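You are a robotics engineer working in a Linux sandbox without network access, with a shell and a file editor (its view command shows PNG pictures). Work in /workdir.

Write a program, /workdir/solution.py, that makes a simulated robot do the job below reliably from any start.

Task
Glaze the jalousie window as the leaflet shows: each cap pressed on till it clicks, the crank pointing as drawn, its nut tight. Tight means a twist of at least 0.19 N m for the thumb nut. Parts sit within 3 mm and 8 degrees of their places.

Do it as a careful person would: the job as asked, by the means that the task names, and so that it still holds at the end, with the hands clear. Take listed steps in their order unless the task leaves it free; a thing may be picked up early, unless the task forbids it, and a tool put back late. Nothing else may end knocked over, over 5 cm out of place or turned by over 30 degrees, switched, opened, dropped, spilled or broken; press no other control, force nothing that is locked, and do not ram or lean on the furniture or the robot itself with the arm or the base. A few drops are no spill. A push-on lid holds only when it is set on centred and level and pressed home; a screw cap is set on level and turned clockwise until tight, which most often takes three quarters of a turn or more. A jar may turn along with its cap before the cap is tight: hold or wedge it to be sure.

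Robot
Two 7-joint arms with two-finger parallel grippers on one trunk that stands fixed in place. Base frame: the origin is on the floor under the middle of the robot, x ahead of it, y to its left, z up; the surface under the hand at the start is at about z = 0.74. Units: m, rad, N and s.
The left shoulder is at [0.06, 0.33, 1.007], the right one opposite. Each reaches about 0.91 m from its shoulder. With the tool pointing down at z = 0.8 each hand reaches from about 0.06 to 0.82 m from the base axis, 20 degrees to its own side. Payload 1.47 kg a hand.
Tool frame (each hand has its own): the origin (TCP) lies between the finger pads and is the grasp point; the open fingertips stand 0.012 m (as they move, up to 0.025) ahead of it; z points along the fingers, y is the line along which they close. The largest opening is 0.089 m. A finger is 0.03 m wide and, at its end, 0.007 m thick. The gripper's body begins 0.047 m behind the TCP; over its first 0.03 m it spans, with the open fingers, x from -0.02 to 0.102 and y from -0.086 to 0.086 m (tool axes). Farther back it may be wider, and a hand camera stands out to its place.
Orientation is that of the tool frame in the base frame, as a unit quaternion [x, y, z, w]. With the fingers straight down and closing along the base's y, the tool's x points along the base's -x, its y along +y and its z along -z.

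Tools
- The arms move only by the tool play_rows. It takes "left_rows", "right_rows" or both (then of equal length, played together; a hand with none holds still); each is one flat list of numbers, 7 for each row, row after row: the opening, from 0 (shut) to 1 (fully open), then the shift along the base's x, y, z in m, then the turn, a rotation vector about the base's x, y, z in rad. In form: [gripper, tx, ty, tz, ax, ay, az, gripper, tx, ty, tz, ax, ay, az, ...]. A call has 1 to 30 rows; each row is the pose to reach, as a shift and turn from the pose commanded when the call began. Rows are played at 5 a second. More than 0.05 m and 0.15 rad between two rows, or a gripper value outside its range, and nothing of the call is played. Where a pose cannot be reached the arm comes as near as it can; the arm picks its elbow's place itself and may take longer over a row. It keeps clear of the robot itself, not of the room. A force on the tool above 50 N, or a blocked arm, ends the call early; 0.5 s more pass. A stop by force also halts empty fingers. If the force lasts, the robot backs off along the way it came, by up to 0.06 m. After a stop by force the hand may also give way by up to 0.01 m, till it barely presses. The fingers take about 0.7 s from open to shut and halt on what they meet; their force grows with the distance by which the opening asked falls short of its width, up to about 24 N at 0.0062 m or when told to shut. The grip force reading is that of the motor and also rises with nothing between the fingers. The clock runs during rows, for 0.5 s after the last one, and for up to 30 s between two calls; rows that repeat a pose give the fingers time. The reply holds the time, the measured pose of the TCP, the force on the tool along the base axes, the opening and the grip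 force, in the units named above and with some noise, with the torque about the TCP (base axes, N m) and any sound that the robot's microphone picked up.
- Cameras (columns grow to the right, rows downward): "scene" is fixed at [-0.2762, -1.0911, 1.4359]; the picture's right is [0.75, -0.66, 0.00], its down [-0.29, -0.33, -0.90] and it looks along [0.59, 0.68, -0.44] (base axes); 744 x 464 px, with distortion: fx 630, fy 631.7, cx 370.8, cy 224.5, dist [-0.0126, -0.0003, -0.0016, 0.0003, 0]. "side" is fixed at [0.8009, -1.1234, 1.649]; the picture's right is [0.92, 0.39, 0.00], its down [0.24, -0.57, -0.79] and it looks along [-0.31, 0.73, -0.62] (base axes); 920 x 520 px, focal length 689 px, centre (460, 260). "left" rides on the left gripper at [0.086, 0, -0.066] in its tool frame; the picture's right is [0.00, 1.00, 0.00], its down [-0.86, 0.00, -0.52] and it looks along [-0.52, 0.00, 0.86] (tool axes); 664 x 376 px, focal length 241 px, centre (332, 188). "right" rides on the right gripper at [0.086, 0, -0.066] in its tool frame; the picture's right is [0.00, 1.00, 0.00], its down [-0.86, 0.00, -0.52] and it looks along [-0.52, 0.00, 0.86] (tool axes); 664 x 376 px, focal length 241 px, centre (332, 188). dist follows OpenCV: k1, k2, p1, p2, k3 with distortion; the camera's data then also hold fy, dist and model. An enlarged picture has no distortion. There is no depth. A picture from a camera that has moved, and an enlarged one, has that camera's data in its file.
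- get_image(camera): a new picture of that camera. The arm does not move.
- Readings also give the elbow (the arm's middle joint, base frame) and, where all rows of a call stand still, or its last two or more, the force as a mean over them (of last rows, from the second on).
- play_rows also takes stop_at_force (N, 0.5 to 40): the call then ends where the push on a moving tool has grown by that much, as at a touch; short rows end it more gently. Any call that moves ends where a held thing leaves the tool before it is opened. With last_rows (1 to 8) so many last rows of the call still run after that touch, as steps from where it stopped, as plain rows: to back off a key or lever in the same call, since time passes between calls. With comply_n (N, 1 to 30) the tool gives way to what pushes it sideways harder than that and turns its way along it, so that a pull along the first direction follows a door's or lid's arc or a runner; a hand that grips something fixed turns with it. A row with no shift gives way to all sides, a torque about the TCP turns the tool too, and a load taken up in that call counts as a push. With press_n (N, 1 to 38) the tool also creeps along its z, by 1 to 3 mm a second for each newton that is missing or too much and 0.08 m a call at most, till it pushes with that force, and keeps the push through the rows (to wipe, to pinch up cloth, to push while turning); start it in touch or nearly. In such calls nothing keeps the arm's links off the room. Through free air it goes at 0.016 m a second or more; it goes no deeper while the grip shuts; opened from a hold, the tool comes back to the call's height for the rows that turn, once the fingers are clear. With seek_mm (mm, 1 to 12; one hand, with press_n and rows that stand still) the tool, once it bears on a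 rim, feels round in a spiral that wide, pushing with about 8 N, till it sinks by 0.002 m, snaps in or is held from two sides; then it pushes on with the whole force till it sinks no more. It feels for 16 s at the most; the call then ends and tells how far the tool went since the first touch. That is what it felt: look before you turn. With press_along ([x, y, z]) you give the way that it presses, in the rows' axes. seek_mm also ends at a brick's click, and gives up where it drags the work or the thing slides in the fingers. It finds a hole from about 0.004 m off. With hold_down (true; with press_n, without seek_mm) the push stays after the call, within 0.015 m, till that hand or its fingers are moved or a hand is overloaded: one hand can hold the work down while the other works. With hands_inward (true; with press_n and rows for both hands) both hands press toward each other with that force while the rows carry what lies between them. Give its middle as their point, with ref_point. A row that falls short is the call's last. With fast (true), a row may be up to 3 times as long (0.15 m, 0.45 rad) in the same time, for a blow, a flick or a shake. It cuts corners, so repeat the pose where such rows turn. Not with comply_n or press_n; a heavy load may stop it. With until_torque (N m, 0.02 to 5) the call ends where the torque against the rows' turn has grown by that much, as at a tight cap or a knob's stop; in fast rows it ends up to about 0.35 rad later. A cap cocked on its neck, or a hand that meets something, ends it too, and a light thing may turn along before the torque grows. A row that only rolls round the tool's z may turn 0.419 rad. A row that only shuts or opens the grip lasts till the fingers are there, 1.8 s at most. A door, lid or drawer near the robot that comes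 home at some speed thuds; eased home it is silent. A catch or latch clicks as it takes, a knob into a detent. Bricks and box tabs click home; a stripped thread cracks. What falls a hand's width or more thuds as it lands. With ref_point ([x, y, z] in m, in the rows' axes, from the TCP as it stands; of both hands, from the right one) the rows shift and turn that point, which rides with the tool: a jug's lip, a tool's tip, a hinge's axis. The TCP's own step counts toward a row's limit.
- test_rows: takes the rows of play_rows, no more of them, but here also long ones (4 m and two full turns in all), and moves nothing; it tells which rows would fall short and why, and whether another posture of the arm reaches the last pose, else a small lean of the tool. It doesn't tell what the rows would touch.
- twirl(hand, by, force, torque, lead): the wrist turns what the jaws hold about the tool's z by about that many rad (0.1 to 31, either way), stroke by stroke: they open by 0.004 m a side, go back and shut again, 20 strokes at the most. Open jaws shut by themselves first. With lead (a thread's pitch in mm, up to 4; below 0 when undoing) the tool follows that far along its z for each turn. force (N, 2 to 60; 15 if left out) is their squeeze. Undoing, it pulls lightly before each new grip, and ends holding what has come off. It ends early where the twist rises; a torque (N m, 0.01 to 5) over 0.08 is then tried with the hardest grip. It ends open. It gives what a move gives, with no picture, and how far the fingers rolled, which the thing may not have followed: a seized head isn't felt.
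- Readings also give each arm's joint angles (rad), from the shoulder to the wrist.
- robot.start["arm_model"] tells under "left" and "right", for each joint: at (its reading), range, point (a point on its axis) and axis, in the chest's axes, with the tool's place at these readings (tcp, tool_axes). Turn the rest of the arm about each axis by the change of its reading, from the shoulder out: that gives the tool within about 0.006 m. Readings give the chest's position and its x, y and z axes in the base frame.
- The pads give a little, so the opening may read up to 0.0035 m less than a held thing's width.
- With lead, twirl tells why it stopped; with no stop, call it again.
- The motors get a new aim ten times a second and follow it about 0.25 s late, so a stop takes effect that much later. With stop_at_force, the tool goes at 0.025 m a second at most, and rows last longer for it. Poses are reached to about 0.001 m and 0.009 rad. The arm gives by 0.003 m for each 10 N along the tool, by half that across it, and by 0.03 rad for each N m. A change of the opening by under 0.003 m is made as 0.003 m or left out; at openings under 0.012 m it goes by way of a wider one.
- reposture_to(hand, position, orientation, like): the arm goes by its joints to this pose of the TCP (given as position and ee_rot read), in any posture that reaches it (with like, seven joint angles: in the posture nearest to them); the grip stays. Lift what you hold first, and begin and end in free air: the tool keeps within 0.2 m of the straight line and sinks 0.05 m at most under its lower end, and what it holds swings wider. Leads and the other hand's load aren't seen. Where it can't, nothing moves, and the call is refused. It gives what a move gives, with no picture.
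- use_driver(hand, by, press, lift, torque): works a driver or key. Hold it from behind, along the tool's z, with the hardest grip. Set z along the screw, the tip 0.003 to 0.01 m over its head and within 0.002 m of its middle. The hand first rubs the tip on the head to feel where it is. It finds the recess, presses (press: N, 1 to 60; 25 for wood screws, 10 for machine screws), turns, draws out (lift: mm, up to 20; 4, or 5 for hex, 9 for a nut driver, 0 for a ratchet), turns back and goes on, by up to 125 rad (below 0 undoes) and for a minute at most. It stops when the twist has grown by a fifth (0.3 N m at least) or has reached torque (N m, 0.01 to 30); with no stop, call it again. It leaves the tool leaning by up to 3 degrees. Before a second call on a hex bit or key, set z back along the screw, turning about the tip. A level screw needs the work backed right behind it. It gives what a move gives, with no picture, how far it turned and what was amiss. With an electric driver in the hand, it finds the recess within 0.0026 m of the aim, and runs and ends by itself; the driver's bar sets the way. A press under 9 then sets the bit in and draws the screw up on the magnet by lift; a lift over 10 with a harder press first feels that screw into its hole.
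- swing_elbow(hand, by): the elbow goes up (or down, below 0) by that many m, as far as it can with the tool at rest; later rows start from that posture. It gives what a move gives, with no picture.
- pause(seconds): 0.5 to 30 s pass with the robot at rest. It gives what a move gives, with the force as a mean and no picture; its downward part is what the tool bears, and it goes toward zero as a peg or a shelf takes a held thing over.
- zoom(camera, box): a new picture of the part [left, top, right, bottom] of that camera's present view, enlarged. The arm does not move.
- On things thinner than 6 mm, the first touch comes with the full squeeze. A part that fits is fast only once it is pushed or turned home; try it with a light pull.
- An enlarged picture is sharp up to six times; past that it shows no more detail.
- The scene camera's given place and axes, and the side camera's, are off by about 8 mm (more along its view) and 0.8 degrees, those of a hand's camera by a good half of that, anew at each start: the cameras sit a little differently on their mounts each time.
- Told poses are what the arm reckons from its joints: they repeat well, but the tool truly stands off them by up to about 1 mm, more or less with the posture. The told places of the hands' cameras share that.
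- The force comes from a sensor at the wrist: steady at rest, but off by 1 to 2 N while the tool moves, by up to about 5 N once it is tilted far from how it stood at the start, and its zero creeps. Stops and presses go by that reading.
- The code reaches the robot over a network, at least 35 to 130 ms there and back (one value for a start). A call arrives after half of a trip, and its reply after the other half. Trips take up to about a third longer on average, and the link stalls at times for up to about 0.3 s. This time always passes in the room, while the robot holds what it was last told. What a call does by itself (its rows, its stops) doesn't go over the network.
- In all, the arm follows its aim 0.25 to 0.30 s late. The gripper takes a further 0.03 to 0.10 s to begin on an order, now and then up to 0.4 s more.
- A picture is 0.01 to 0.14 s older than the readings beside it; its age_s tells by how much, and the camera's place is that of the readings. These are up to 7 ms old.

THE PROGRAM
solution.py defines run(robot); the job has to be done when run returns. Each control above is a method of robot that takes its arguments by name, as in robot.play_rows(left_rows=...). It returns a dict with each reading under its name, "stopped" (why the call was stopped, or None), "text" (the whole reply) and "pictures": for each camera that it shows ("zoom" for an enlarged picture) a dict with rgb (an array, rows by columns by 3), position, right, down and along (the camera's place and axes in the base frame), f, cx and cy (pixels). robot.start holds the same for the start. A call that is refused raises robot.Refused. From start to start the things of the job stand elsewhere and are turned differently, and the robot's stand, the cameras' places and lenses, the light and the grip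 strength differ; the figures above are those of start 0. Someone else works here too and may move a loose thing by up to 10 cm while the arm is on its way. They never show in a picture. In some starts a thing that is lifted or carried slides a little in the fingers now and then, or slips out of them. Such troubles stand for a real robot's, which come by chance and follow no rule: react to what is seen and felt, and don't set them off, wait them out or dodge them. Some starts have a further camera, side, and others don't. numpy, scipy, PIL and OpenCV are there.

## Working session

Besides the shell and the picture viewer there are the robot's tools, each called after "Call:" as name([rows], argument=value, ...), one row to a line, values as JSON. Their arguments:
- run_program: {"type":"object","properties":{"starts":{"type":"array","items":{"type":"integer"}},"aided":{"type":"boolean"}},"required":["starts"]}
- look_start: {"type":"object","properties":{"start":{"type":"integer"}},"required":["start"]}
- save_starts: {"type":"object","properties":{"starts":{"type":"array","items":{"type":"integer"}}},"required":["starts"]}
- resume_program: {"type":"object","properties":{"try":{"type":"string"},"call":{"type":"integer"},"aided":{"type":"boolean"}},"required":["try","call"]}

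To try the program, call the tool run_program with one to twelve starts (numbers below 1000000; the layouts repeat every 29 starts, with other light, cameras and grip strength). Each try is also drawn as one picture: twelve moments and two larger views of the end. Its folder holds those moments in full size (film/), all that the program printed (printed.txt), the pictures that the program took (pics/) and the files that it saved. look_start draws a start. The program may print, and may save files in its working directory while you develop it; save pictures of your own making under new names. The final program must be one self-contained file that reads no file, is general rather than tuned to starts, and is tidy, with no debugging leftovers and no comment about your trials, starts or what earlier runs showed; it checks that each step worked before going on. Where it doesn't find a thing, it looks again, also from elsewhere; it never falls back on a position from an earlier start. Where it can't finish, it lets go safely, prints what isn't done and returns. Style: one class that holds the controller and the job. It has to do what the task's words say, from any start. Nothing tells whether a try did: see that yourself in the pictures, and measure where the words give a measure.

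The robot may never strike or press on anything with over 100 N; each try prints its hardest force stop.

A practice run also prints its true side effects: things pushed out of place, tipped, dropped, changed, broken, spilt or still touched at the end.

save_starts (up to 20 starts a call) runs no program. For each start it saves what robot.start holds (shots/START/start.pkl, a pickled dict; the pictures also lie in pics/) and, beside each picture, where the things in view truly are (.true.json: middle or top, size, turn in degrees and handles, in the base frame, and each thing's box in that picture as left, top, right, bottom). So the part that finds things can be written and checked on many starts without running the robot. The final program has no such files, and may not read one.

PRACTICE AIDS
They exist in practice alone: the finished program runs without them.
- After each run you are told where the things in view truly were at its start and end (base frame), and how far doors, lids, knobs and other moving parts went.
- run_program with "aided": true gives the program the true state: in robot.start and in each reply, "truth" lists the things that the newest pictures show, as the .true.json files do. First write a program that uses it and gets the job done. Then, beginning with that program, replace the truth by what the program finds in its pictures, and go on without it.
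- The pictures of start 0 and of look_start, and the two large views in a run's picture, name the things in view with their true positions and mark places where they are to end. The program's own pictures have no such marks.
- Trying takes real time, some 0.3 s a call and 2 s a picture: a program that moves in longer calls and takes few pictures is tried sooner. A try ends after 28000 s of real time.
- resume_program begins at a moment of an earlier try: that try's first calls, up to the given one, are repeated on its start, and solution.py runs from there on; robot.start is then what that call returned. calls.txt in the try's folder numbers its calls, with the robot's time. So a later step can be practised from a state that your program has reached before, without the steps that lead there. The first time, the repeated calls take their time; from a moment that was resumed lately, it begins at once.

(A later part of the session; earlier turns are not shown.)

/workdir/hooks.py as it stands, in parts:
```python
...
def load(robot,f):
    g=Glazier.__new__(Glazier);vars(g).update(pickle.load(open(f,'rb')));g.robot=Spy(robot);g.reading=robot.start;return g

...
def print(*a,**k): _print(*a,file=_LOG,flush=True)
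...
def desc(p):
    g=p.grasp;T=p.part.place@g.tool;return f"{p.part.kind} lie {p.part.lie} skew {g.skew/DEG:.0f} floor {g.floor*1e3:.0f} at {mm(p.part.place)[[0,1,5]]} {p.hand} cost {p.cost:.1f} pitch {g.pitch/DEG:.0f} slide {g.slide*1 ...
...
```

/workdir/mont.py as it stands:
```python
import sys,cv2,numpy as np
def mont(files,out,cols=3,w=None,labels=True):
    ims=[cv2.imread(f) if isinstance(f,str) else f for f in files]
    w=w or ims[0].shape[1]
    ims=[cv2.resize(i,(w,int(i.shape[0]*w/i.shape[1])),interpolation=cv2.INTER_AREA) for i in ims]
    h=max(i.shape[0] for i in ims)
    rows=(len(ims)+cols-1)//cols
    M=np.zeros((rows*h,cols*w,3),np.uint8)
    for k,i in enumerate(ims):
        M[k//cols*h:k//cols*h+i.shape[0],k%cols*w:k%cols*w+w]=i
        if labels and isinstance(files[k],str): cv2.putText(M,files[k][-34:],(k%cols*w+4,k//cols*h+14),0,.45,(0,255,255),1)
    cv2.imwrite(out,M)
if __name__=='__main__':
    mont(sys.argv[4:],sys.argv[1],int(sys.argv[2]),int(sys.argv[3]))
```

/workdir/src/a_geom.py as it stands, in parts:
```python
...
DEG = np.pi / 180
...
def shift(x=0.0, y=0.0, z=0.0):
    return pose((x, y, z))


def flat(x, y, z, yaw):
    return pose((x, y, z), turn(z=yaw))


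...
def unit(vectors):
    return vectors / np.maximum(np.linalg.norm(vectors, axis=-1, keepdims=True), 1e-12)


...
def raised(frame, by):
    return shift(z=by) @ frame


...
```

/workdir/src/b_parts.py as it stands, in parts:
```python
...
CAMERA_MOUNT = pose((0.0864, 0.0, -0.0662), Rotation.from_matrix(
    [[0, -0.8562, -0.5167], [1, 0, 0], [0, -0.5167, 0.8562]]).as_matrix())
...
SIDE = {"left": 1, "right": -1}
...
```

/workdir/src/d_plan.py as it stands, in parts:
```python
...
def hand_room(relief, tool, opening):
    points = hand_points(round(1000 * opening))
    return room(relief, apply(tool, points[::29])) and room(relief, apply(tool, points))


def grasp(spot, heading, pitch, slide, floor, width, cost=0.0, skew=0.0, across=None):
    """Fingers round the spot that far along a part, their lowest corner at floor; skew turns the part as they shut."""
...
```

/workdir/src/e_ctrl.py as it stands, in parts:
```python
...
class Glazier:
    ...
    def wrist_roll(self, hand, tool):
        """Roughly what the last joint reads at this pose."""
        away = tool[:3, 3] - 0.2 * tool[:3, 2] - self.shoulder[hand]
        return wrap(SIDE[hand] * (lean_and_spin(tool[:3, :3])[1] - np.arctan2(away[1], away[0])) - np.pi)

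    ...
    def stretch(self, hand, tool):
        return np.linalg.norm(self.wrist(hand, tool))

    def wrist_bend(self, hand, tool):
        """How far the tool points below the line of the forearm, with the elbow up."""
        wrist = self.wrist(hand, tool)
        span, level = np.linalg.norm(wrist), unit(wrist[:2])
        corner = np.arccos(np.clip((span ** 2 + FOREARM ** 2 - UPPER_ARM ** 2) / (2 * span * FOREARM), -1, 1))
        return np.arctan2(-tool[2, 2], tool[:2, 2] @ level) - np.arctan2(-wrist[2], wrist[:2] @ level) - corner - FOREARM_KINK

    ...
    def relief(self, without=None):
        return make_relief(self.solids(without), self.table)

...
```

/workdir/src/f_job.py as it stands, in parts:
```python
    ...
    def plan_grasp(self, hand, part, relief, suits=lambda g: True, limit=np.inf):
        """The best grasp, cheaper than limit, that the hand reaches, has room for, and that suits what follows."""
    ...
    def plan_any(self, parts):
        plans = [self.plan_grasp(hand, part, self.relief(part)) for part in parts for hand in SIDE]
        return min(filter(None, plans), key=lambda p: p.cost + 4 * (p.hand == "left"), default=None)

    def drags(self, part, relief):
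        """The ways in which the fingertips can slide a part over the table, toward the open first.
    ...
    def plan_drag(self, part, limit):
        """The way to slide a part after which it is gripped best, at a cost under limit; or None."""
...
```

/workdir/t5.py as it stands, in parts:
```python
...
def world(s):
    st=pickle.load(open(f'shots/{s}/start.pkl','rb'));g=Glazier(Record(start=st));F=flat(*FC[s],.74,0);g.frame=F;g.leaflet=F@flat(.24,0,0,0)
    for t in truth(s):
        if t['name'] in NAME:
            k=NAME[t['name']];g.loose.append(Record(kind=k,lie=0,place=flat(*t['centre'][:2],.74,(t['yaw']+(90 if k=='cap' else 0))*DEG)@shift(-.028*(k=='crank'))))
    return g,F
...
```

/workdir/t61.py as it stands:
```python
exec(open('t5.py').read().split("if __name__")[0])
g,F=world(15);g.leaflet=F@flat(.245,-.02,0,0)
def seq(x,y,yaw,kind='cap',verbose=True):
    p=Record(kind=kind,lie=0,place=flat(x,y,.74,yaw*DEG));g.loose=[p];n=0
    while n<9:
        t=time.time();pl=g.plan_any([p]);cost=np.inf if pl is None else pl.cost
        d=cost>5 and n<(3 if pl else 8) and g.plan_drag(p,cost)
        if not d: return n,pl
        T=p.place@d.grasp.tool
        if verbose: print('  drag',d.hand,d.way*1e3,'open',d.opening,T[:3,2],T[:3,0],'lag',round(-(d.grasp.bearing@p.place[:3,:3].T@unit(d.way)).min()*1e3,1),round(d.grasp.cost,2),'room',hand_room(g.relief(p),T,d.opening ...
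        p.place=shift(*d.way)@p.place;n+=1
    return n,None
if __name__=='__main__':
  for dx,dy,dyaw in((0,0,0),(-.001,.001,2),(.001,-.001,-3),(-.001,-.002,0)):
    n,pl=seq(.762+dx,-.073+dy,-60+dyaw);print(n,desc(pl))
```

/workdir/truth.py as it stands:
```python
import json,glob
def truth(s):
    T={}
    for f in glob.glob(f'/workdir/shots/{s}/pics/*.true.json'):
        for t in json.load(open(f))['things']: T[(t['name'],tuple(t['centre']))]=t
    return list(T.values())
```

```bash
cd /workdir && ls runs/067_start189/pics/*.png | awk -F/ '{print $4}' | tr '\n' ' '; cat hooks.py full.py; cat lg
```

```text
000_left.png 000_right.png 000_scene.png 000_side.png 004_left.png 008_zoom.png 011_zoom.png 012_zoom.png 013_left.png 018_right.png 022_zoom.png 025_zoom.png 026_zoom.png 027_right.png 031_left.png 037_right.png 040_left.png 044_left.png 050_right.png 051_zoom.png 052_zoom.png 054_zoom.png 055_zoom.png 056_zoom.png 058_zoom.png 059_zoom.png 061_zoom.png 062_zoom.png 066_right.png 067_zoom.png 068_zoom.png 073_zoom.png 091_right.png 092_zoom.png 097_zoom.png 102_left.png 109_right.png 110_zoom.png 111_zoom.png 113_zoom.png 114_zoom.png 115_zoom.png 116_zoom.png 118_zoom.png 119_zoom.png 123_right.png 124_zoom.png 125_zoom.png 128_right.png 129_zoom.png 133_zoom.png 149_right.png 150_zoom.png 154_zoom.png 171_right.png 172_zoom.png 175_zoom.png 185_right.png 186_zoom.png 193_left.png 200_right.png 201_zoom.png 202_zoom.png 203_zoom.png 204_zoom.png 205_zoom.png 206_zoom.png 208_zoom.png 209_zoom.png 210_zoom.png 213_right.png 214_zoom.png 218_zoom.png 234_right.png 235_zoom.png 239_zoom.png 250_right.png 251_zoom.png 254_zoom.png 264_left.png 270_right.png 271_zoom.png 272_zoom.png 274_zoom.png 275_zoom.png 276_zoom.png 277_zoom.png 278_zoom.png 279_zoom.png 280_zoom.png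 283_right.png 287_right.png 290_right.png 291_zoom.png 294_zoom.png 303_left.png 309_right.png 310_zoom.png 311_zoom.png 312_zoom.png 313_zoom.png 315_zoom.png 316_zoom.png 317_zoom.png 318_zoom.png 319_zoom.png 322_right.png 323_zoom.png 326_zoom.png 334_right.png 335_zoom.png 339_left.png 345_right.png 346_zoom.png 351_right.png 352_zoom.png 353_zoom.png 354_zoom.png 355_zoom.png 356_zoom.png 357_zoom.png 358_zoom.png 359_zoom.png 361_zoom.png 364_left.png 369_right.png 370_zoom.png 371_zoom.png 372_zoom.png 373_zoom.png 374_zoom.png 375_zoom.png 377_zoom.png 378_zoom.png 379_zoom.png 382_right.png 385_right.png 386_zoom.png 389_left.png 394_right.png 395_zoom.png 396_zoom.png 398_zoom.png 399_zoom.png 400_zoom.png 401_zoom.png 402_zoom.png 403_zoom.png 404_zoom.png 405_zoom.png 

# ================= development hooks
import os,time,pickle,sys,traceback
np.set_printoptions(precision=1,suppress=True,linewidth=200)
DEV=Record(n=0,t0=time.time(),views=[],g=None,calls=0,verbose=False)
def mm(T): return np.r_[T[:3,3]*1e3,Rotation.from_matrix(T[:3,:3]).as_rotvec()/DEG].round(1)
def dump(v): return dict(rgb=cv2.imencode('.png',v.rgb)[1],told=v.told,camera=v.camera,f=v.f,centre=v.centre,opening=v.opening)
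def show(v,items,tag):
    im=(255*(v.rgb[...,::-1]/255.)**.7).astype('uint8').copy()
    for m,T,*scr in items:
        for u in project(v,apply(T,m.points[visible(v,m,T,*scr)])): cv2.circle(im,tuple((u*16).astype(int)),12,(0,0,255),-1,cv2.LINE_AA,4)
    cv2.putText(im,tag,(4,16),0,.55,(255,255,0),2);DEV.n+=1;os.makedirs('fit',exist_ok=True);cv2.imwrite(f'fit/{DEV.n:03d}.jpg',im);return DEV.n
class Spy:
    def __init__(s,r): s.r=r;s.start=r.start;s.Refused=r.Refused
    def __getattr__(s,n):
        def call(**k):
            o=getattr(s.r,n)(**k);DEV.calls+=1
            if n=='test_rows':
                if 'every row is in reach' not in o['text']: print(f'   [{DEV.calls}] test:',o['text'][:200])
            elif n not in('zoom','get_image'):
                if n=='reposture_to': print(f'   [{DEV.calls}] REPOSTURE',o[k['hand']+'_joint angles'])
                snd=[l for l in o['text'].split('\n') if any(w in l.lower() for w in('sound','click','thud','heard','crack','short'))]
                if o.get('stopped') or snd or DEV.verbose or n=='twirl': print(f'   [{DEV.calls}] t={o.get("t")} {n}',{a:b for a,b in k.items() if 'rows' not in a},'STOP' if o.get('stopped') else '',o.get('stopped') or '',(o['text'] if DEV.verbose>1 or n=='twirl' else snd))
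            return o
        return call
_recognise=recognise
def recognise(v,kind,spots,scr):
    t=time.time();r=_recognise(v,kind,spots,scr)
    n=show(v,[(SHAPES[kind],r.place,scr)] if r else [],f'{kind} {r and r.lie}')
    pickle.dump(dict(view=dump(v),kind=kind,spots=spots,screens=scr,vscreens=v.screens),open(f'fit/{n:03d}.pkl','wb'))
    print(f'   part#{n} {kind}',f'lie {r.lie} {mm(r.place)[[0,1,2]]} yaw {yaw_of(r.place@inverse(LIES[kind][r.lie].place))/DEG:.0f}' if r else f'none {mm(spots[0])[:2]}',f'{time.time()-t:.1f}s');return r
def save(g,name):
    pickle.dump({k:v for k,v in vars(g).items() if k not in('robot','reading')},open(f'{name}.pkl','wb'))
    print(f'== {name}: call {DEV.calls} t={g.reading["t"]:.0f} real={time.time()-DEV.t0:.0f}',flush=True)
def load(robot,f):
    g=Glazier.__new__(Glazier);vars(g).update(pickle.load(open(f,'rb')));g.robot=Spy(robot);g.reading=robot.start;return g

_LOG=open('log.txt','w')
_print=print
def print(*a,**k): _print(*a,file=_LOG,flush=True)
_fit=fit
def fit(views,shape,place,sigmas,reaches,screens=(),tries=None,pivot=None):
    r=_fit(views,shape,place,sigmas,reaches,screens,tries,pivot);who=sys._getframe(1).f_code.co_name
    if who=='<genexpr>' and shape is SHAPES['slat']: who='side'
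    if who not in('fit_lying','<genexpr>') or who=='fit_lying' and sys._getframe(2).f_code.co_name=='come_down':
        P=place if pivot is None else pivot
        n=show(views[-1],[(shape,r.place,screens)],f'{who} m{r.merit:.2f} n{r.seen}')
        print(f'   fit#{n} [{DEV.calls}] {who} m{r.merit:.2f} n{r.seen} d',mm(inverse(P)@r.place@inverse(place)@P))
        pickle.dump(dict(views=[dump(v) for v in views],place=place,found=r.place,pivot=pivot,screens=list(screens),vscreens=[v.screens for v in views]),open(f'fit/{n:03d}.pkl','wb'))
    return r
def desc(p):
    g=p.grasp;T=p.part.place@g.tool;return f"{p.part.kind} lie {p.part.lie} skew {g.skew/DEG:.0f} floor {g.floor*1e3:.0f} at {mm(p.part.place)[[0,1,5]]} {p.hand} cost {p.cost:.1f} pitch {g.pitch/DEG:.0f} slide {g.slide*1e3:.0f} w {g.width*1e3:.0f} open {p.opening*1e3:.0f} head {wrap(lean_and_spin(T[:3,:3])[1]+np.pi)/DEG:.0f}"
_take=Glazier.take
def take(s,plan,ready=False):
    print(f' take [{DEV.calls}]','ready' if ready else 'any',desc(plan));_take(s,plan,ready);print('   lifted t=',s.reading['t'],round(s.opening(plan.hand)*1e3,1),s.reading[plan.hand+'_grasp_force'],s.reading[plan.hand+'_force'])
Glazier.take=take
def guarded(f):
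    def run(robot):
        try: f(robot)
        except Exception: print(traceback.format_exc());_print(traceback.format_exc()[-300:])
        _print('real',round(time.time()-DEV.t0))
    return run
def truth(g,hand,*names):
    for t in g.robot.get_image(camera=hand).get('truth') or []:
        if any(n in t['name'] for n in names): print('   truth',t['name'],t['centre'],'yaw',t['yaw'],'tilt',t['tilt'],t['foot_top_z'])
_attempt=Glazier.attempt
def attempt(s,task,step):
    r=_attempt(s,task,step);save(s,task.replace(' ','_'));return r
Glazier.attempt=attempt
DEV.truth=None
_lower=Glazier.lower
def lower(s,hand,seat,height,force,step=.001):
    r=_lower(s,hand,seat,height,force,step)
    if s.load[hand].kind!='slat' or height<0 or r>height+.002: print(f'   [{DEV.calls}] lower to {height*1e3:.1f} f{force} -> {r*1e3:.1f}',mm(inverse(seat)@s.tool(hand)@s.load[hand].held),s.reading[hand+'_force'],'STOP' if s.reading['stopped'] else '')
    return r
Glazier.lower=lower
_drag=Glazier.drag
def drag(s,plan):
    print(f' drag [{DEV.calls}]',plan.hand,plan.part.kind,mm(plan.part.place)[[0,1,5]],plan.way*1e3,round(plan.grasp.cost,2),'lag',round(-(plan.grasp.bearing@plan.part.place[:3,:3].T@unit(plan.way)).min()*1e3,1),'wedge',round((plan.part.place@plan.grasp.tool)[:3,2]@unit(plan.way),2));_drag(s,plan)
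Glazier.drag=drag
_route=Glazier.route
def route(s,hand,goal):
    r=_route(s,hand,goal);top=max(p[2,3] for p in r)-s.table
    if sys._getframe(1).f_code.co_name=='travel' and (s.carries(hand,'nut') or top>max(s.travel_level(hand),goal[2,3],s.tool(hand)[2,3])-s.table+.001): print('   route',hand,s.load.get(hand) and s.load[hand].kind,[round(float(p[2,3]-s.table),3) for p in r],mm(goal)[:2])
    return r
Glazier.route=route
@guarded
def run(robot):
    Glazier(Spy(robot)).glaze()
#!/bin/bash
# last log, shortened
d=${1:-$(ls -d /workdir/runs/* | tail -1)}; [ -d "$d" ] || d=$(ls -d /workdir/runs/$1* | tail -1)
sed -e 's/stopped in row \([0-9]*\) ([a-z]* hand): the force on the tool changed by as much as was asked.*got/row \1 force/' -e "s/'stop_at_force'/f/" -e 's/play_rows //' -e 's/  */ /g' -e 's/\[ /[/g' $d/log.txt | cut -c1-${W:-200}
```

```bash
cd /workdir && rm -f v/a.png; P=runs/067_start189/pics; python3 mont.py v/a.png 4 400 $P/171_right.png $P/172_zoom.png $P/175_zoom.png $P/185_right.png $P/186_zoom.png $P/213_right.png $P/214_zoom.png $P/218_zoom.png $P/234_right.png $P/235_zoom.png $P/239_zoom.png $P/250_right.png $P/251_zoom.png $P/254_zoom.png $P/294_zoom.png $P/326_zoom.png; python3 - <<'E'
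import json,glob
for n in '171_right 175_zoom 185_right 213_right 218_zoom 234_right 239_zoom 250_right 254_zoom 290_right 294_zoom 322_right 326_zoom 334_right'.split():
    d=json.load(open(f'/workdir/runs/067_start189/pics/{n}.json'));print(n,{k:v for k,v in d.items() if k in('position','along','t')})
E
```

```text
171_right {'position': [0.6391, -0.4154, 1.07], 'along': [0.0048, -0.0014, -1.0]}
175_zoom {'position': [0.729, -0.2914, 0.8785], 'along': [0.2714, 0.7358, -0.6204]}
185_right {'position': [0.768, -0.3315, 0.9235], 'along': [0.2692, 0.7291, -0.6293]}
213_right {'position': [0.6595, -0.4212, 1.1407], 'along': [-0.0019, 0.0021, -1.0]}
218_zoom {'position': [0.8516, -0.2546, 0.8978], 'along': [-0.1798, 0.0709, -0.9811]}
234_right {'position': [0.5109, -0.4621, 1.0705], 'along': [0.0041, -0.0033, -1.0]}
239_zoom {'position': [0.7633, -0.0729, 1.0197], 'along': [-0.0038, 0.0046, -1.0]}
250_right {'position': [0.7848, -0.0523, 1.0685], 'along': [0.0007, -0.0019, -1.0]}
254_zoom {'position': [0.697, -0.0234, 0.8705], 'along': [0.6784, -0.0142, -0.7345]}
290_right {'position': [0.539, -0.3444, 1.1398], 'along': [0.0036, 0.0053, -1.0]}
294_zoom {'position': [0.6868, -0.0324, 0.9136], 'along': [0.5452, 0.1042, -0.8318]}
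322_right {'position': [0.6207, -0.4506, 1.1403], 'along': [0.0004, 0.0051, -1.0]}
326_zoom {'position': [0.7129, -0.0325, 0.8866], 'along': [0.5589, -0.0363, -0.8284]}
334_right {'position': [0.7118, -0.0174, 0.9532], 'along': [0.5593, -0.0382, -0.8281]}
```

View /workdir/v/a.png

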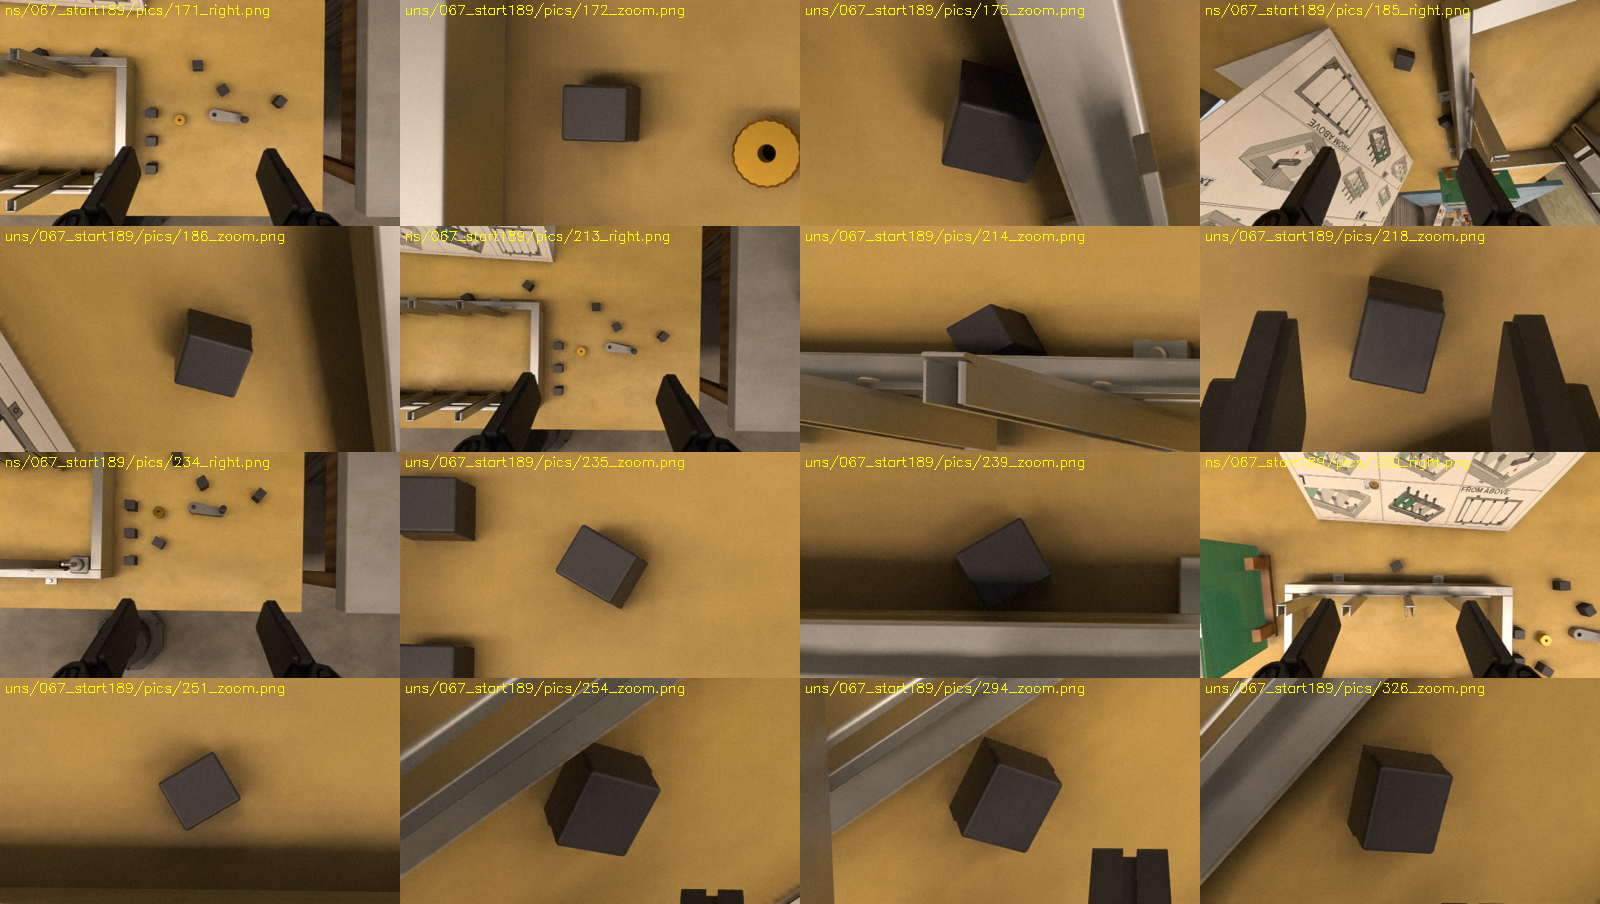

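```bash
cd /workdir && export OMP_NUM_THREADS=1 OPENBLAS_NUM_THREADS=1; cat > t63.py <<'E'
exec(open('t61.py').read().split("if __name__=='__main__':\n  for dx")[0])
print(g.shoulder)
for x,y,yaw in ((.762,-.073,-60),(.784,-.033,-59)):
    g.shunned=[]
    p=Record(kind='cap',lie=0,place=flat(x,y,.74,yaw*DEG));g.loose=[p]
    for k in range(5):
        pl=g.plan_any([p]);print(desc(pl))
        if pl is None: break
        T=p.place@pl.grasp.tool;print('   stretch',g.stretch(pl.hand,T),g.stretch(pl.hand,raised(T,.035)),g.stretch(pl.hand,raised(T,.16)),'bend',g.wrist_bend(pl.hand,T),'room',hand_room(g.relief(p),T,pl.opening),T[:3,2],(T@CAMERA_MOUNT)[:3,3], 'roll',g.wrist_roll(pl.hand,T))
        g.shunned.append(T)
    for d in islice(g.drags(p,g.relief(p)),20):
        T=p.place@d.grasp.tool
        there=Record(kind='cap',lie=0,place=shift(*d.way)@p.place)
        g.shunned=[]
        pl=min(filter(None,[g.plan_grasp(h,there,g.relief(p)) for h in SIDE]),key=lambda q:q.cost,default=None)
        print('  drag',d.hand,d.way*1e3,d.opening,T[:3,2],round(g.stretch(d.hand,T),3),'->',desc(pl))
E
python3 t63.py
```

```text
{'left': array([0.06 , 0.33 , 1.007]), 'right': array([ 0.06 , -0.33 ,  1.007])}
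NONE
  drag right [21.213 21.213  0.   ] 0.06 [ 0.285  0.284 -0.915] 0.613 -> NONE
  drag right [15.  0.  0.] 0 [ 0.219  0.219 -0.951] 0.612 -> NONE
  drag right [13.858 -5.74   0.   ] 0 [ 0.219  0.219 -0.951] 0.612 -> NONE
  drag right [13.858  5.74   0.   ] 0 [ 0.155  0.268 -0.951] 0.621 -> NONE
  drag right [10.607 10.607  0.   ] 0.06 [ 0.202  0.348 -0.915] 0.619 -> NONE
  drag right [11.481 27.716  0.   ] 0.06 [ 0.202  0.348 -0.915] 0.619 -> NONE
  drag right [  5.74  -13.858   0.   ] 0 [ 0.105  0.389 -0.915] 0.633 -> NONE
  drag right [ 5.74  13.858  0.   ] 0.06 [ 0.201  0.349 -0.915] 0.628 -> NONE
NONE
```

```bash
cd /workdir && for d in runs/*_start{15,44,73,102,131}; do [ -f $d/log.txt ] && { echo == $d; grep -E "^ drag|^ take|clearing|STOP" $d/log.txt | sed -n '1,/== clearing/p' | grep -v "lower\|by as much" | cut -c1-170; }; done; python3 - <<'E'
import pickle,glob,numpy as np,sys,types
sys.path.insert(0,'/workdir')
for f in sorted(glob.glob('/workdir/runs/*_start131/clearing_the_frame.pkl')+glob.glob('/workdir/runs/*_start102/clearing_the_frame.pkl')+glob.glob('/workdir/runs/*_start73/clearing_the_frame.pkl')):
    d=pickle.load(open(f,'rb'));L=np.linalg.inv(d['frame'])@d['leaflet'];print(f,L[:3,3].round(3),np.degrees(np.arctan2(L[1,0],L[0,0])).round(1))
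E
```

```text
== runs/055_start15
== runs/056_start15
 take [57] any cap lie 0 skew 0 floor 4 at [ 648.9 -155.5   62.4] right cost 0.1 pitch 20 slide 0 w 20 open 34 head 62
 take [76] any cap lie 0 skew 0 floor 4 at [ 690.4 -113.4   94.2] right cost 1.1 pitch 20 slide -4 w 23 open 37 head 4
 take [93] any cap lie 0 skew 0 floor 4 at [574.5 -98.6 -14.4] right cost 1.5 pitch 30 slide 0 w 20 open 34 head 166
 drag [113] right cap [ 762.3 -199.1  144.2] [ 38.9 -38.9   0. ] 0.35
 take [126] any cap lie 0 skew 0 floor 4 at [ 797.4 -230.5  144.7] right cost 1.8 pitch 20 slide 4 w 23 open 37 head 55
 drag [146] right cap [760.1 -73.4 120.4] [21.2 21.2  0. ] 2.62
 drag [161] right cap [783.3 -49.1 121. ] [ 11.5 -27.7   0. ] 2.0
 drag [174] right cap [795.  -76.3 120.7] [30.  0.  0.] 1.79
 take [186] any cap lie 0 skew 12 floor 4 at [824.2 -75.3 120.7] right cost 4.0 pitch 30 slide 0 w 23 open 41 head 43
== clearing_the_frame: call 205 t=353 real=681
== runs/056_start44
 take [56] any cap lie 0 skew 0 floor 4 at [ 648.6 -154.5   62.1] right cost 0.1 pitch 20 slide 0 w 20 open 34 head 62
 take [74] any cap lie 0 skew 0 floor 4 at [ 690.1 -112.4   94.2] right cost 1.1 pitch 20 slide -4 w 23 open 37 head 4
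 take [93] any cap lie 0 skew 0 floor 4 at [574.5 -96.9 165.2] right cost 1.5 pitch 30 slide 0 w 20 open 34 head 165
 drag [111] right cap [ 762.4 -198.2  144.2] [ 38.9 -38.9   0. ] 0.6
 take [124] any cap lie 0 skew 0 floor 4 at [ 799.2 -232.3  144.6] right cost 1.4 pitch 20 slide 0 w 23 open 37 head 55
clearing the frame: the right hand does not reach where it should
 take [155] any cap lie 0 skew 0 floor 4 at [ 796.6 -229.8  144.5] right cost 2.6 pitch 20 slide 8 w 20 open 34 head -35
 drag [174] right cap [760.6 -72.9 120.5] [10.6 10.6  0. ] 1.19
 drag [188] right cap [770.6 -61.8 120.4] [15.  0.  0.] 1.44
 drag [201] right cap [785.2 -61.3 120.4] [ 27.7 -11.5   0. ] 2.0
 take [214] any cap lie 0 skew 12 floor 4 at [812.6 -72.  120.5] right cost 6.7 pitch 30 slide 4 w 23 open 41 head 43
== clearing_the_frame: call 232 t=409 real=756
== runs/056_start73
 take [57] any cap lie 0 skew 0 floor 4 at [ 649.3 -155.3   62.2] right cost 0.1 pitch 20 slide 0 w 20 open 34 head 62
 take [75] any cap lie 0 skew 0 floor 4 at [ 690.8 -112.8   94.3] right cost 1.1 pitch 20 slide -4 w 23 open 37 head 4
 take [93] any cap lie 0 skew 0 floor 4 at [575.2 -97.7 164.9] right cost 1.5 pitch 30 slide 0 w 20 open 34 head 165
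 drag [111] right cap [ 763.5 -198.1  144.4] [ 38.9 -38.9   0. ] 0.35
 take [124] any cap lie 0 skew 0 floor 4 at [ 799.6 -234.8  144.4] right cost 1.2 pitch 20 slide 4 w 20 open 34 head -36
 drag [142] right cap [761.2 -72.3 120.5] [21.2 21.2  0. ] 2.16
 drag [155] right cap [783.  -47.4 120.7] [ 10.6 -10.6   0. ] 1.31
 drag [167] right cap [784.8 -48.4 120.2] [ 10.6 -10.6   0. ] 1.31
 drag [178] right cap [785.9 -50.6 122.2] [ 10.6 -10.6   0. ] 1.87
clearing the frame: the fingers touched something on the way down to a cap
 drag [221] right cap [785.7 -49.6 120.1] [13.9 -5.7  0. ] 1.81
 drag [232] right cap [792.  -52.3 121. ] [  5.7 -13.9   0. ] 1.65
 drag [243] right cap [796.  -62.4 121.1] [ 21.  -50.8   0. ] 1.29
 take [256] any cap lie 0 skew 38 floor 4 at [ 816.1 -109.2  121.5] right cost 10.5 pitch 40 slide 4 w 23 open 38 head 69
== clearing_the_frame: call 273 t=489 real=849
== runs/063_start73
 take [57] any cap lie 0 skew 0 floor 4 at [ 649.5 -155.3   62.2] right cost 0.1 pitch 20 slide 0 w 20 open 34 head 62
 take [74] any cap lie 0 skew 0 floor 4 at [ 691.1 -113.    94.3] right cost 1.1 pitch 20 slide -4 w 23 open 37 head 4
 take [91] any cap lie 0 skew 0 floor 4 at [575.4 -97.7 165. ] right cost 1.5 pitch 30 slide 0 w 20 open 34 head 165
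 drag [110] right cap [ 763.7 -198.   144.3] [ 38.9 -38.9   0. ] 0.77 lag 1.9 wedge 0.13
 take [123] any cap lie 0 skew 0 floor 4 at [ 800.7 -233.1  145.5] right cost 1.4 pitch 20 slide 0 w 23 open 37 head 55
 drag [142] right cap [761.3 -72.1 120.4] [21.2 21.2  0. ] 2.16 lag 1.8 wedge 0.4
 drag [157] right cap [781.5 -50.  120.6] [15.  0.  0.] 1.87 lag 0.9 wedge 0.2
 drag [170] right cap [790.3 -48.  120.1] [  5.7 -13.9   0. ] 2.41 lag 4.4 wedge -0.25
 drag [182] right cap [796.6 -53.8 119.9] [13.9 -5.7  0. ] 2.02 lag 0.1 wedge 0.15
 drag [194] right cap [801.8 -54.1 119.7] [13.9 -5.7  0. ] 2.02 lag 0.2 wedge 0.16
 drag [205] right cap [806.6 -55.6 119.5] [ 27.7 -11.5   0. ] 1.79 lag 0.7 wedge 0.38
 take [216] any cap lie 0 skew 12 floor 4 at [832.9 -66.8 119.1] right cost 4.0 pitch 30 slide 0 w 23 open 41 head 41
== clearing_the_frame: call 235 t=407 real=659
== runs/063_start102
 take [57] any cap lie 0 skew 0 floor 4 at [ 651.3 -155.2   62.3] right cost 0.1 pitch 20 slide 0 w 20 open 34 head 62
 take [74] any cap lie 0 skew 0 floor 4 at [ 692.9 -112.5   94.2] right cost 1.1 pitch 20 slide -4 w 23 open 37 head 4
 take [91] any cap lie 0 skew 0 floor 4 at [577.  -97.6 165.3] right cost 1.5 pitch 30 slide 0 w 20 open 34 head 165
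 drag [110] right cap [ 765.4 -198.2  144.5] [ 38.9 -38.9   0. ] 0.77 lag 1.9 wedge 0.13
 take [123] any cap lie 0 skew 0 floor 4 at [ 802.5 -232.7  145. ] right cost 1.4 pitch 20 slide 0 w 23 open 37 head 55
 drag [142] right cap [762.9 -72.2 120.5] [21.2 21.2  0. ] 2.16 lag 1.8 wedge 0.4
 drag [156] right cap [782.6 -50.6 120.4] [15.  0.  0.] 1.87 lag 0.9 wedge 0.2
 drag [169] right cap [785.3 -50.4 121. ] [ 10.6 -10.6   0. ] 2.41 lag 4.6 wedge -0.01
 drag [180] right cap [798.3 -55.5 122.8] [ 27.7 -11.5   0. ] 1.87 lag 7.1 wedge 0.23
 take [193] any cap lie 0 skew 12 floor 4 at [825.9 -65.5 120.3] right cost 4.0 pitch 30 slide 0 w 23 open 41 head 42
== clearing_the_frame: call 211 t=372 real=637
== runs/066_start131
 take [57] any cap lie 0 skew 0 floor 4 at [ 650.4 -154.7   62.2] right cost 0.1 pitch 20 slide 0 w 20 open 34 head 62
 take [74] any cap lie 0 skew 0 floor 4 at [ 691.9 -112.5   94. ] right cost 1.1 pitch 20 slide -4 w 23 open 37 head 4
 take [91] any cap lie 0 skew 0 floor 4 at [576.3 -97.2 165.3] right cost 1.5 pitch 30 slide 0 w 20 open 34 head 165
 drag [108] right cap [ 764.8 -198.2  144.3] [ 38.9 -38.9   0. ] 1.02 lag 6.8 wedge 0.1
 drag [119] right cap [762.4 -72.  120.4] [15.  0.  0.] 1.5 lag 0.8 wedge 0.22
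 take [135] any cap lie 0 skew 0 floor 4 at [ 799.9 -232.4  144.8] right cost 1.8 pitch 20 slide 4 w 23 open 37 head 55
 drag [153] right cap [762.2 -73.3 121.6] [15.  0.  0.] 1.5 lag 0.9 wedge 0.21
 drag [168] right cap [763.6 -73.2 121.7] [15.  0.  0.] 1.5 lag 0.9 wedge 0.21
 drag [181] right cap [763.9 -77.8 119.1] [13.9  5.7  0. ] 1.54 lag 0.4 wedge 0.25
 drag [194] right cap [773.5 -73.2 114.4] [15.  0.  0.] 2.16 lag 2.0 wedge 0.31
 drag [207] right cap [790.1 -69.7 114.9] [30.  0.  0.] 2.0 lag 4.1 wedge 0.29
 take [220] any cap lie 0 skew 22 floor 4 at [819.4 -69.8 115.2] right cost 6.2 pitch 30 slide 4 w 23 open 43 head 47
== clearing_the_frame: call 239 t=417 real=657
/workdir/runs/056_start73/clearing_the_frame.pkl [ 0.26  -0.033 -0.   ] -2.0
/workdir/runs/063_start102/clearing_the_frame.pkl [ 0.262 -0.033 -0.   ] -2.0
/workdir/runs/063_start73/clearing_the_frame.pkl [ 0.26  -0.033 -0.   ] -2.0
/workdir/runs/066_start131/clearing_the_frame.pkl [ 0.261 -0.033 -0.   ] -2.0
```

```bash
cd /workdir && export OMP_NUM_THREADS=1 OPENBLAS_NUM_THREADS=1; cat > t64.py <<'E'
exec(open('t5.py').read().split("if __name__")[0])
g,F=world(15);g.leaflet=F@flat(.261,-.033,0,-2*DEG)
g.loose=[]
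R=g.relief()
t=time.time()
xs=np.arange(.765,.87,.0125)
print('      ',xs)
for y in np.arange(-.02,-.19,-.0125):
    row=[]
    for x in xs:
        p=Record(kind='cap',lie=0,place=flat(x,y,.74,120*DEG))
        pl=g.plan_grasp('right',p,R)
        nd=len(list(islice(g.drags(p,R),20))) if pl is None or pl.cost>5 else -1
        row.append(f"{'  - ' if pl is None else '%4.1f'%pl.cost}/{nd:2d}")
    print('%.3f'%y,' '.join(row),round(time.time()-t),flush=True)
E
timeout 570 python3 t64.py
```

```text
       [0.765 0.777 0.79  0.802 0.815 0.827 0.84  0.852 0.865]
-0.020   - / 0   - / 0   - / 0   - / 0   - / 6   - / 8 16.3/15   - / 9   - / 1 19
-0.033   - / 0   - / 0   - / 4   - / 9 14.0/18   - /20  6.7/20   - /12   - / 1 38
-0.045   - / 0   - / 8   - /15   - /12   - /20  6.3/20  6.7/20 15.6/17   - / 2 57
-0.058   - / 7   - /14   - /20   - /17  8.5/20  8.0/20  4.9/-1 15.6/19   - / 2 76
-0.070   - /10   - /16   - /20   - /20  7.5/20  4.0/-1  5.7/20  6.4/20   - / 2 94
-0.083   - / 9   - /20   - /20   - /20   - /20  4.1/-1  1.8/-1  9.0/20   - / 4 108
-0.095   - / 7   - /20   - /20 13.9/20 15.2/20  5.9/20  2.9/-1  7.5/20   - / 4 124
-0.108   - / 5   - /15   - /20  9.2/20  7.9/20 10.9/20  5.4/20 11.0/20   - / 2 141
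-0.120   - / 0   - /12   - /19 12.1/20 11.8/20  9.5/20  7.7/20 11.2/20   - / 1 159
-0.133   - / 0   - / 4   - /19 16.7/20 10.7/20  6.2/20  4.6/-1 10.3/20   - / 3 175
-0.145   - / 0   - / 2   - /19 19.6/20  9.6/20  3.1/-1  5.8/20 14.4/20   - / 4 190
-0.158   - / 1   - / 9   - /20   - /20  1.8/-1  1.8/-1  5.8/20 14.0/20   - / 4 201
-0.170   - /15   - /18   - /20 13.5/20  3.4/-1  1.8/-1  2.3/-1 14.0/20   - / 5 209
-0.182   - /17   - /20 14.4/20  5.8/20  1.3/-1  0.6/-1  3.3/-1  9.7/20   - / 5 216
```

```bash
cd /workdir && grep -n "" runs/056_start73/log.txt | sed -n '/drag \[142\]/,/drag \[232\]/p' | grep -v "part#\|sight_frame" | cut -c1-330
```

```text
106: drag [142] right cap [761.2 -72.3 120.5] [21.2 21.2  0. ] 2.16
107:   fit#87 [145] fit_lying m0.53 n56 d [ 0.2 -0.8  0.   0.  -0.   0.1]
110: drag [155] right cap [783.  -47.4 120.7] [ 10.6 -10.6   0. ] 1.31
111:   fit#90 [158] fit_lying m0.59 n111 d [ 0.3 -0.4  0.1 -0.   0.  -0. ]
114: drag [167] right cap [784.8 -48.4 120.2] [ 10.6 -10.6   0. ] 1.31
115:   fit#93 [170] fit_lying m0.58 n111 d [ 0.3 -0.7  0.1 -0.   0.  -0.1]
118: drag [178] right cap [785.9 -50.6 122.2] [ 10.6 -10.6   0. ] 1.87
119:   fit#96 [181] fit_lying m0.60 n119 d [ 0.8 -0.4  0.1 -0.   0.  -2.1]
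120:   [185] t=326.1 play_rows {'stop_at_force': 5} STOP stopped in row 6 (right hand): the force on the tool changed by as much as was asked; the commanded pose now lies on the row's line, as far along as the tool got []
121:clearing the frame: the fingers touched something on the way down to a cap
122:   fit#97 [190] find_holder m0.53 n406 d [ 0.4  0.3 -0.2  0.   0.  -0. ]
123:   fit#98 [190] find_holder m0.23 n403 d [ 6.2  0.5 -0.  -0.   0.  -0.9]
124:   fit#99 [190] find_holder m0.28 n403 d [ 6.8  0.5 -0.  -0.  -0.  -0.9]
125:   fit#100 [190] find_holder m0.22 n403 d [ 3.8  0.5 -0.  -0.  -0.  -0.8]
126:   fit#101 [190] find_holder m0.39 n406 d [ 1.   0.4 -0.3 -0.   0.  -0.8]
127:   fit#102 [190] find_holder m0.50 n406 d [ 1.6  0.5 -0.4  0.   0.  -0.8]
128:   fit#103 [190] find_holder m0.42 n405 d [ 2.1  0.6 -0.4  0.   0.  -0.9]
129:   fit#104 [190] find_holder m0.38 n397 d [-11.    0.4  -0.3  -0.   -0.   -0.8]
130:   fit#105 [190] find_holder m0.50 n397 d [-10.4   0.5  -0.4   0.   -0.   -0.8]
131:   fit#106 [190] find_holder m0.42 n399 d [-9.8  0.5 -0.4  0.  -0.  -0.9]
132:   fit#107 [190] find_holder m0.08 n558 d [-5.1  0.1 -0.  -0.   0.   0.4]
133:   fit#108 [190] find_holder m0.10 n550 d [-5.7 -0.  -0.  -0.   0.   0.1]
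134:   fit#109 [190] find_holder m0.10 n545 d [-5.7 -0.  -0.  -0.   0.   0.1]
135:   fit#110 [190] find_holder m0.07 n495 d [-6.6  0.1  0.   0.   0.   0.3]
136:   fit#111 [190] find_holder m0.08 n476 d [-0.  -0.1  0.  -0.   0.   0. ]
137:   fit#112 [190] find_holder m0.08 n471 d [ 0.2 -0.1  0.  -0.   0.   0. ]
138:   fit#113 [190] find_holder m0.06 n455 d [6.5 0.2 0.  0.  0.  0.2]
139:   fit#114 [190] find_holder m0.08 n449 d [ 5.8  0.  -0.  -0.  -0.  -0. ]
140:   fit#115 [190] find_holder m0.09 n448 d [ 2.6 -0.  -0.  -0.   0.   0. ]
141:   fit#116 [190] find_holder m0.42 n395 d [11.6  0.2 -0.4  0.   0.  -0.9]
142:   fit#117 [190] find_holder m0.15 n407 d [ 0.3  0.   0.  -0.   0.  -0.8]
143:   fit#118 [190] find_holder m0.08 n344 d [-6.   0.1 -0.  -0.  -0.  -0.7]
144:   fit#119 [190] find_holder m0.42 n406 d [-0.4  0.2 -0.4  0.   0.  -0.9]
145:   fit#120 [190] find_holder m0.29 n410 d [ 0.4  0.3 -0.3  0.   0.  -0.9]
146:   fit#121 [190] find_holder m0.18 n354 d [ 1.1  0.3 -0.2  0.   0.  -0.8]
147:   fit#122 [190] find_holder m0.22 n403 d [-6.3 -0.1 -0.  -0.   0.  -0.7]
148:   fit#123 [190] find_holder m0.14 n408 d [-5.9 -0.3 -0.  -0.   0.  -0.6]
149:   fit#124 [190] find_holder m0.08 n360 d [ 3.4 -0.3  0.   0.   0.  -0.8]
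166: drag [221] right cap [785.7 -49.6 120.1] [13.9 -5.7  0. ] 1.81
167:   fit#141 [224] fit_lying m0.57 n107 d [ 0.8 -1.   0.1 -0.  -0.  -0.1]
170: drag [232] right cap [792.  -52.3 121. ] [  5.7 -13.9   0. ] 1.65
```

```bash
cd /workdir && nproc && export OMP_NUM_THREADS=1 OPENBLAS_NUM_THREADS=1; cat > t65.py <<'E'
exec(open('t5.py').read().split("if __name__")[0])
g,F=world(15);g.leaflet=F@flat(.261,-.033,0,-2*DEG)
def seq(x,y,yaw,rng,kind='cap'):
    p=Record(kind=kind,lie=0,place=flat(x,y,.74,yaw*DEG));g.loose=[p];g.shunned=[];g.dragged=0;tr=0;n=0;s=''
    while tr<8:
        pl=g.plan_any([p]);cost=np.inf if pl is None else pl.cost
        d=cost>5 and g.dragged<(3 if pl else 8) and g.plan_drag(p,cost)
        g.dragged=g.dragged+1 if d else 0
        if d:
            T=p.place@d.grasp.tool;room_=hand_room(g.relief(p),T,d.opening)
            if rng.random()<(0,.5,.15,0,0)[room_]: g.shunned.append(T);tr+=1;s+=' T';continue
            lag=-(d.grasp.bearing@p.place[:3,:3].T@unit(d.way)).min()
            eff=rng.uniform(.7,1.05) if rng.random()<(.9 if np.linalg.norm(d.way)>.02 else .6) else rng.uniform(0,.5)
            w=eff*d.way+np.r_[rng.normal(0,.0015,2),0]*eff
            p.place=shift(*w)@p.place@flat(0,0,0,rng.normal(0,2*DEG));n+=1;s+=f' {p.place[0,3]*1e3:.0f},{p.place[1,3]*1e3:.0f}'
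            if eff<.3: g.shunned.append(T)
        elif pl:
            T=p.place@pl.grasp.tool
            if rng.random()<(0,.5,.15,0,0)[hand_room(g.relief(p),T,pl.opening)]: g.shunned.append(T);tr+=1;s+=' G';continue
            return True,n,tr,s+f' take {pl.cost:.1f}'
        else: g.shunned.clear();tr+=1;s+=' X'
    return False,n,tr,s
if __name__=='__main__':
  for seed in range(int(sys.argv[1]),int(sys.argv[2])):
    rng=np.random.default_rng(seed);t=time.time()
    x,y,yaw=(.762+rng.normal(0,.001),-.073+rng.normal(0,.001),120) if seed%2 else (rng.uniform(.765,.79),rng.uniform(-.2,-.04),rng.uniform(0,180))
    print(seed,f'{x:.3f} {y:.3f} {yaw:.0f}',*seq(x,y,yaw,rng),round(time.time()-t),flush=True)
E
(timeout 560 python3 t65.py 0 12 > o0.txt &  timeout 560 python3 t65.py 12 24 > o1.txt; wait); cat o0.txt o1.txt
```

```text
2
0 0.781 -0.157 7 True 1 0  804,-207 take 2.5 4
1 0.762 -0.072 120 True 3 5  T 774,-71 T 786,-72 T T T 805,-111 take 6.9 44
2 0.772 -0.152 147 True 2 1  T 789,-191 805,-234 take 0.8 5
3 0.764 -0.076 120 True 4 1  779,-62 797,-80 801,-80 T 810,-102 take 13.5 17
4 0.789 -0.118 176 True 1 1  T 818,-121 take 2.5 6
5 0.761 -0.074 120 True 4 1  777,-60 T 778,-59 789,-65 810,-72 take 15.8 23
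6 0.778 -0.145 66 True 2 2  788,-144 T T 816,-156 take 2.3 9
7 0.762 -0.073 120 True 3 0  778,-56 790,-55 821,-58 take 5.7 12
8 0.773 -0.042 57 False 4 8  773,-45 T T X T T X T 779,-57 791,-62 806,-68 T 39
9 0.761 -0.073 120 True 3 1  781,-52 T 785,-59 804,-105 take 9.2 19
10 0.789 -0.167 149 True 1 0  806,-204 take 3.5 2
11 0.762 -0.072 120 True 5 1  777,-55 780,-55 T 782,-58 788,-68 810,-77 take 15.8 28
12 0.771 -0.049 34 True 4 2  T T 771,-49 781,-52 793,-57 821,-69 take 3.8 24
13 0.764 -0.076 120 True 4 0  780,-59 782,-60 798,-76 827,-87 take 3.6 19
14 0.786 -0.142 126 True 2 0  813,-142 813,-178 take 1.4 3
15 0.761 -0.074 120 True 3 0  782,-56 806,-66 820,-70 take 4.4 12
16 0.779 -0.131 17 True 2 1  T 809,-142 816,-163 take 4.6 8
17 0.763 -0.073 120 True 6 2  780,-57 T 780,-57 780,-57 795,-63 T 811,-61 820,-70 take 6.2 39
18 0.775 -0.085 51 True 2 1  T 801,-94 822,-144 take 1.1 13
19 0.762 -0.072 120 True 6 7  T T T 763,-76 T X T 781,-57 789,-66 815,-78 G 818,-80 830,-86 take 2.3 44
20 0.772 -0.126 22 False 0 8  X X X X X X X X 19
21 0.762 -0.071 120 True 4 0  781,-53 782,-54 792,-77 810,-95 take 13.9 17
22 0.774 -0.168 16 True 1 0  798,-219 take 0.5 1
23 0.763 -0.073 120 False 4 8  T T 764,-72 T T T 768,-61 782,-61 X T 802,-82 T 42
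```

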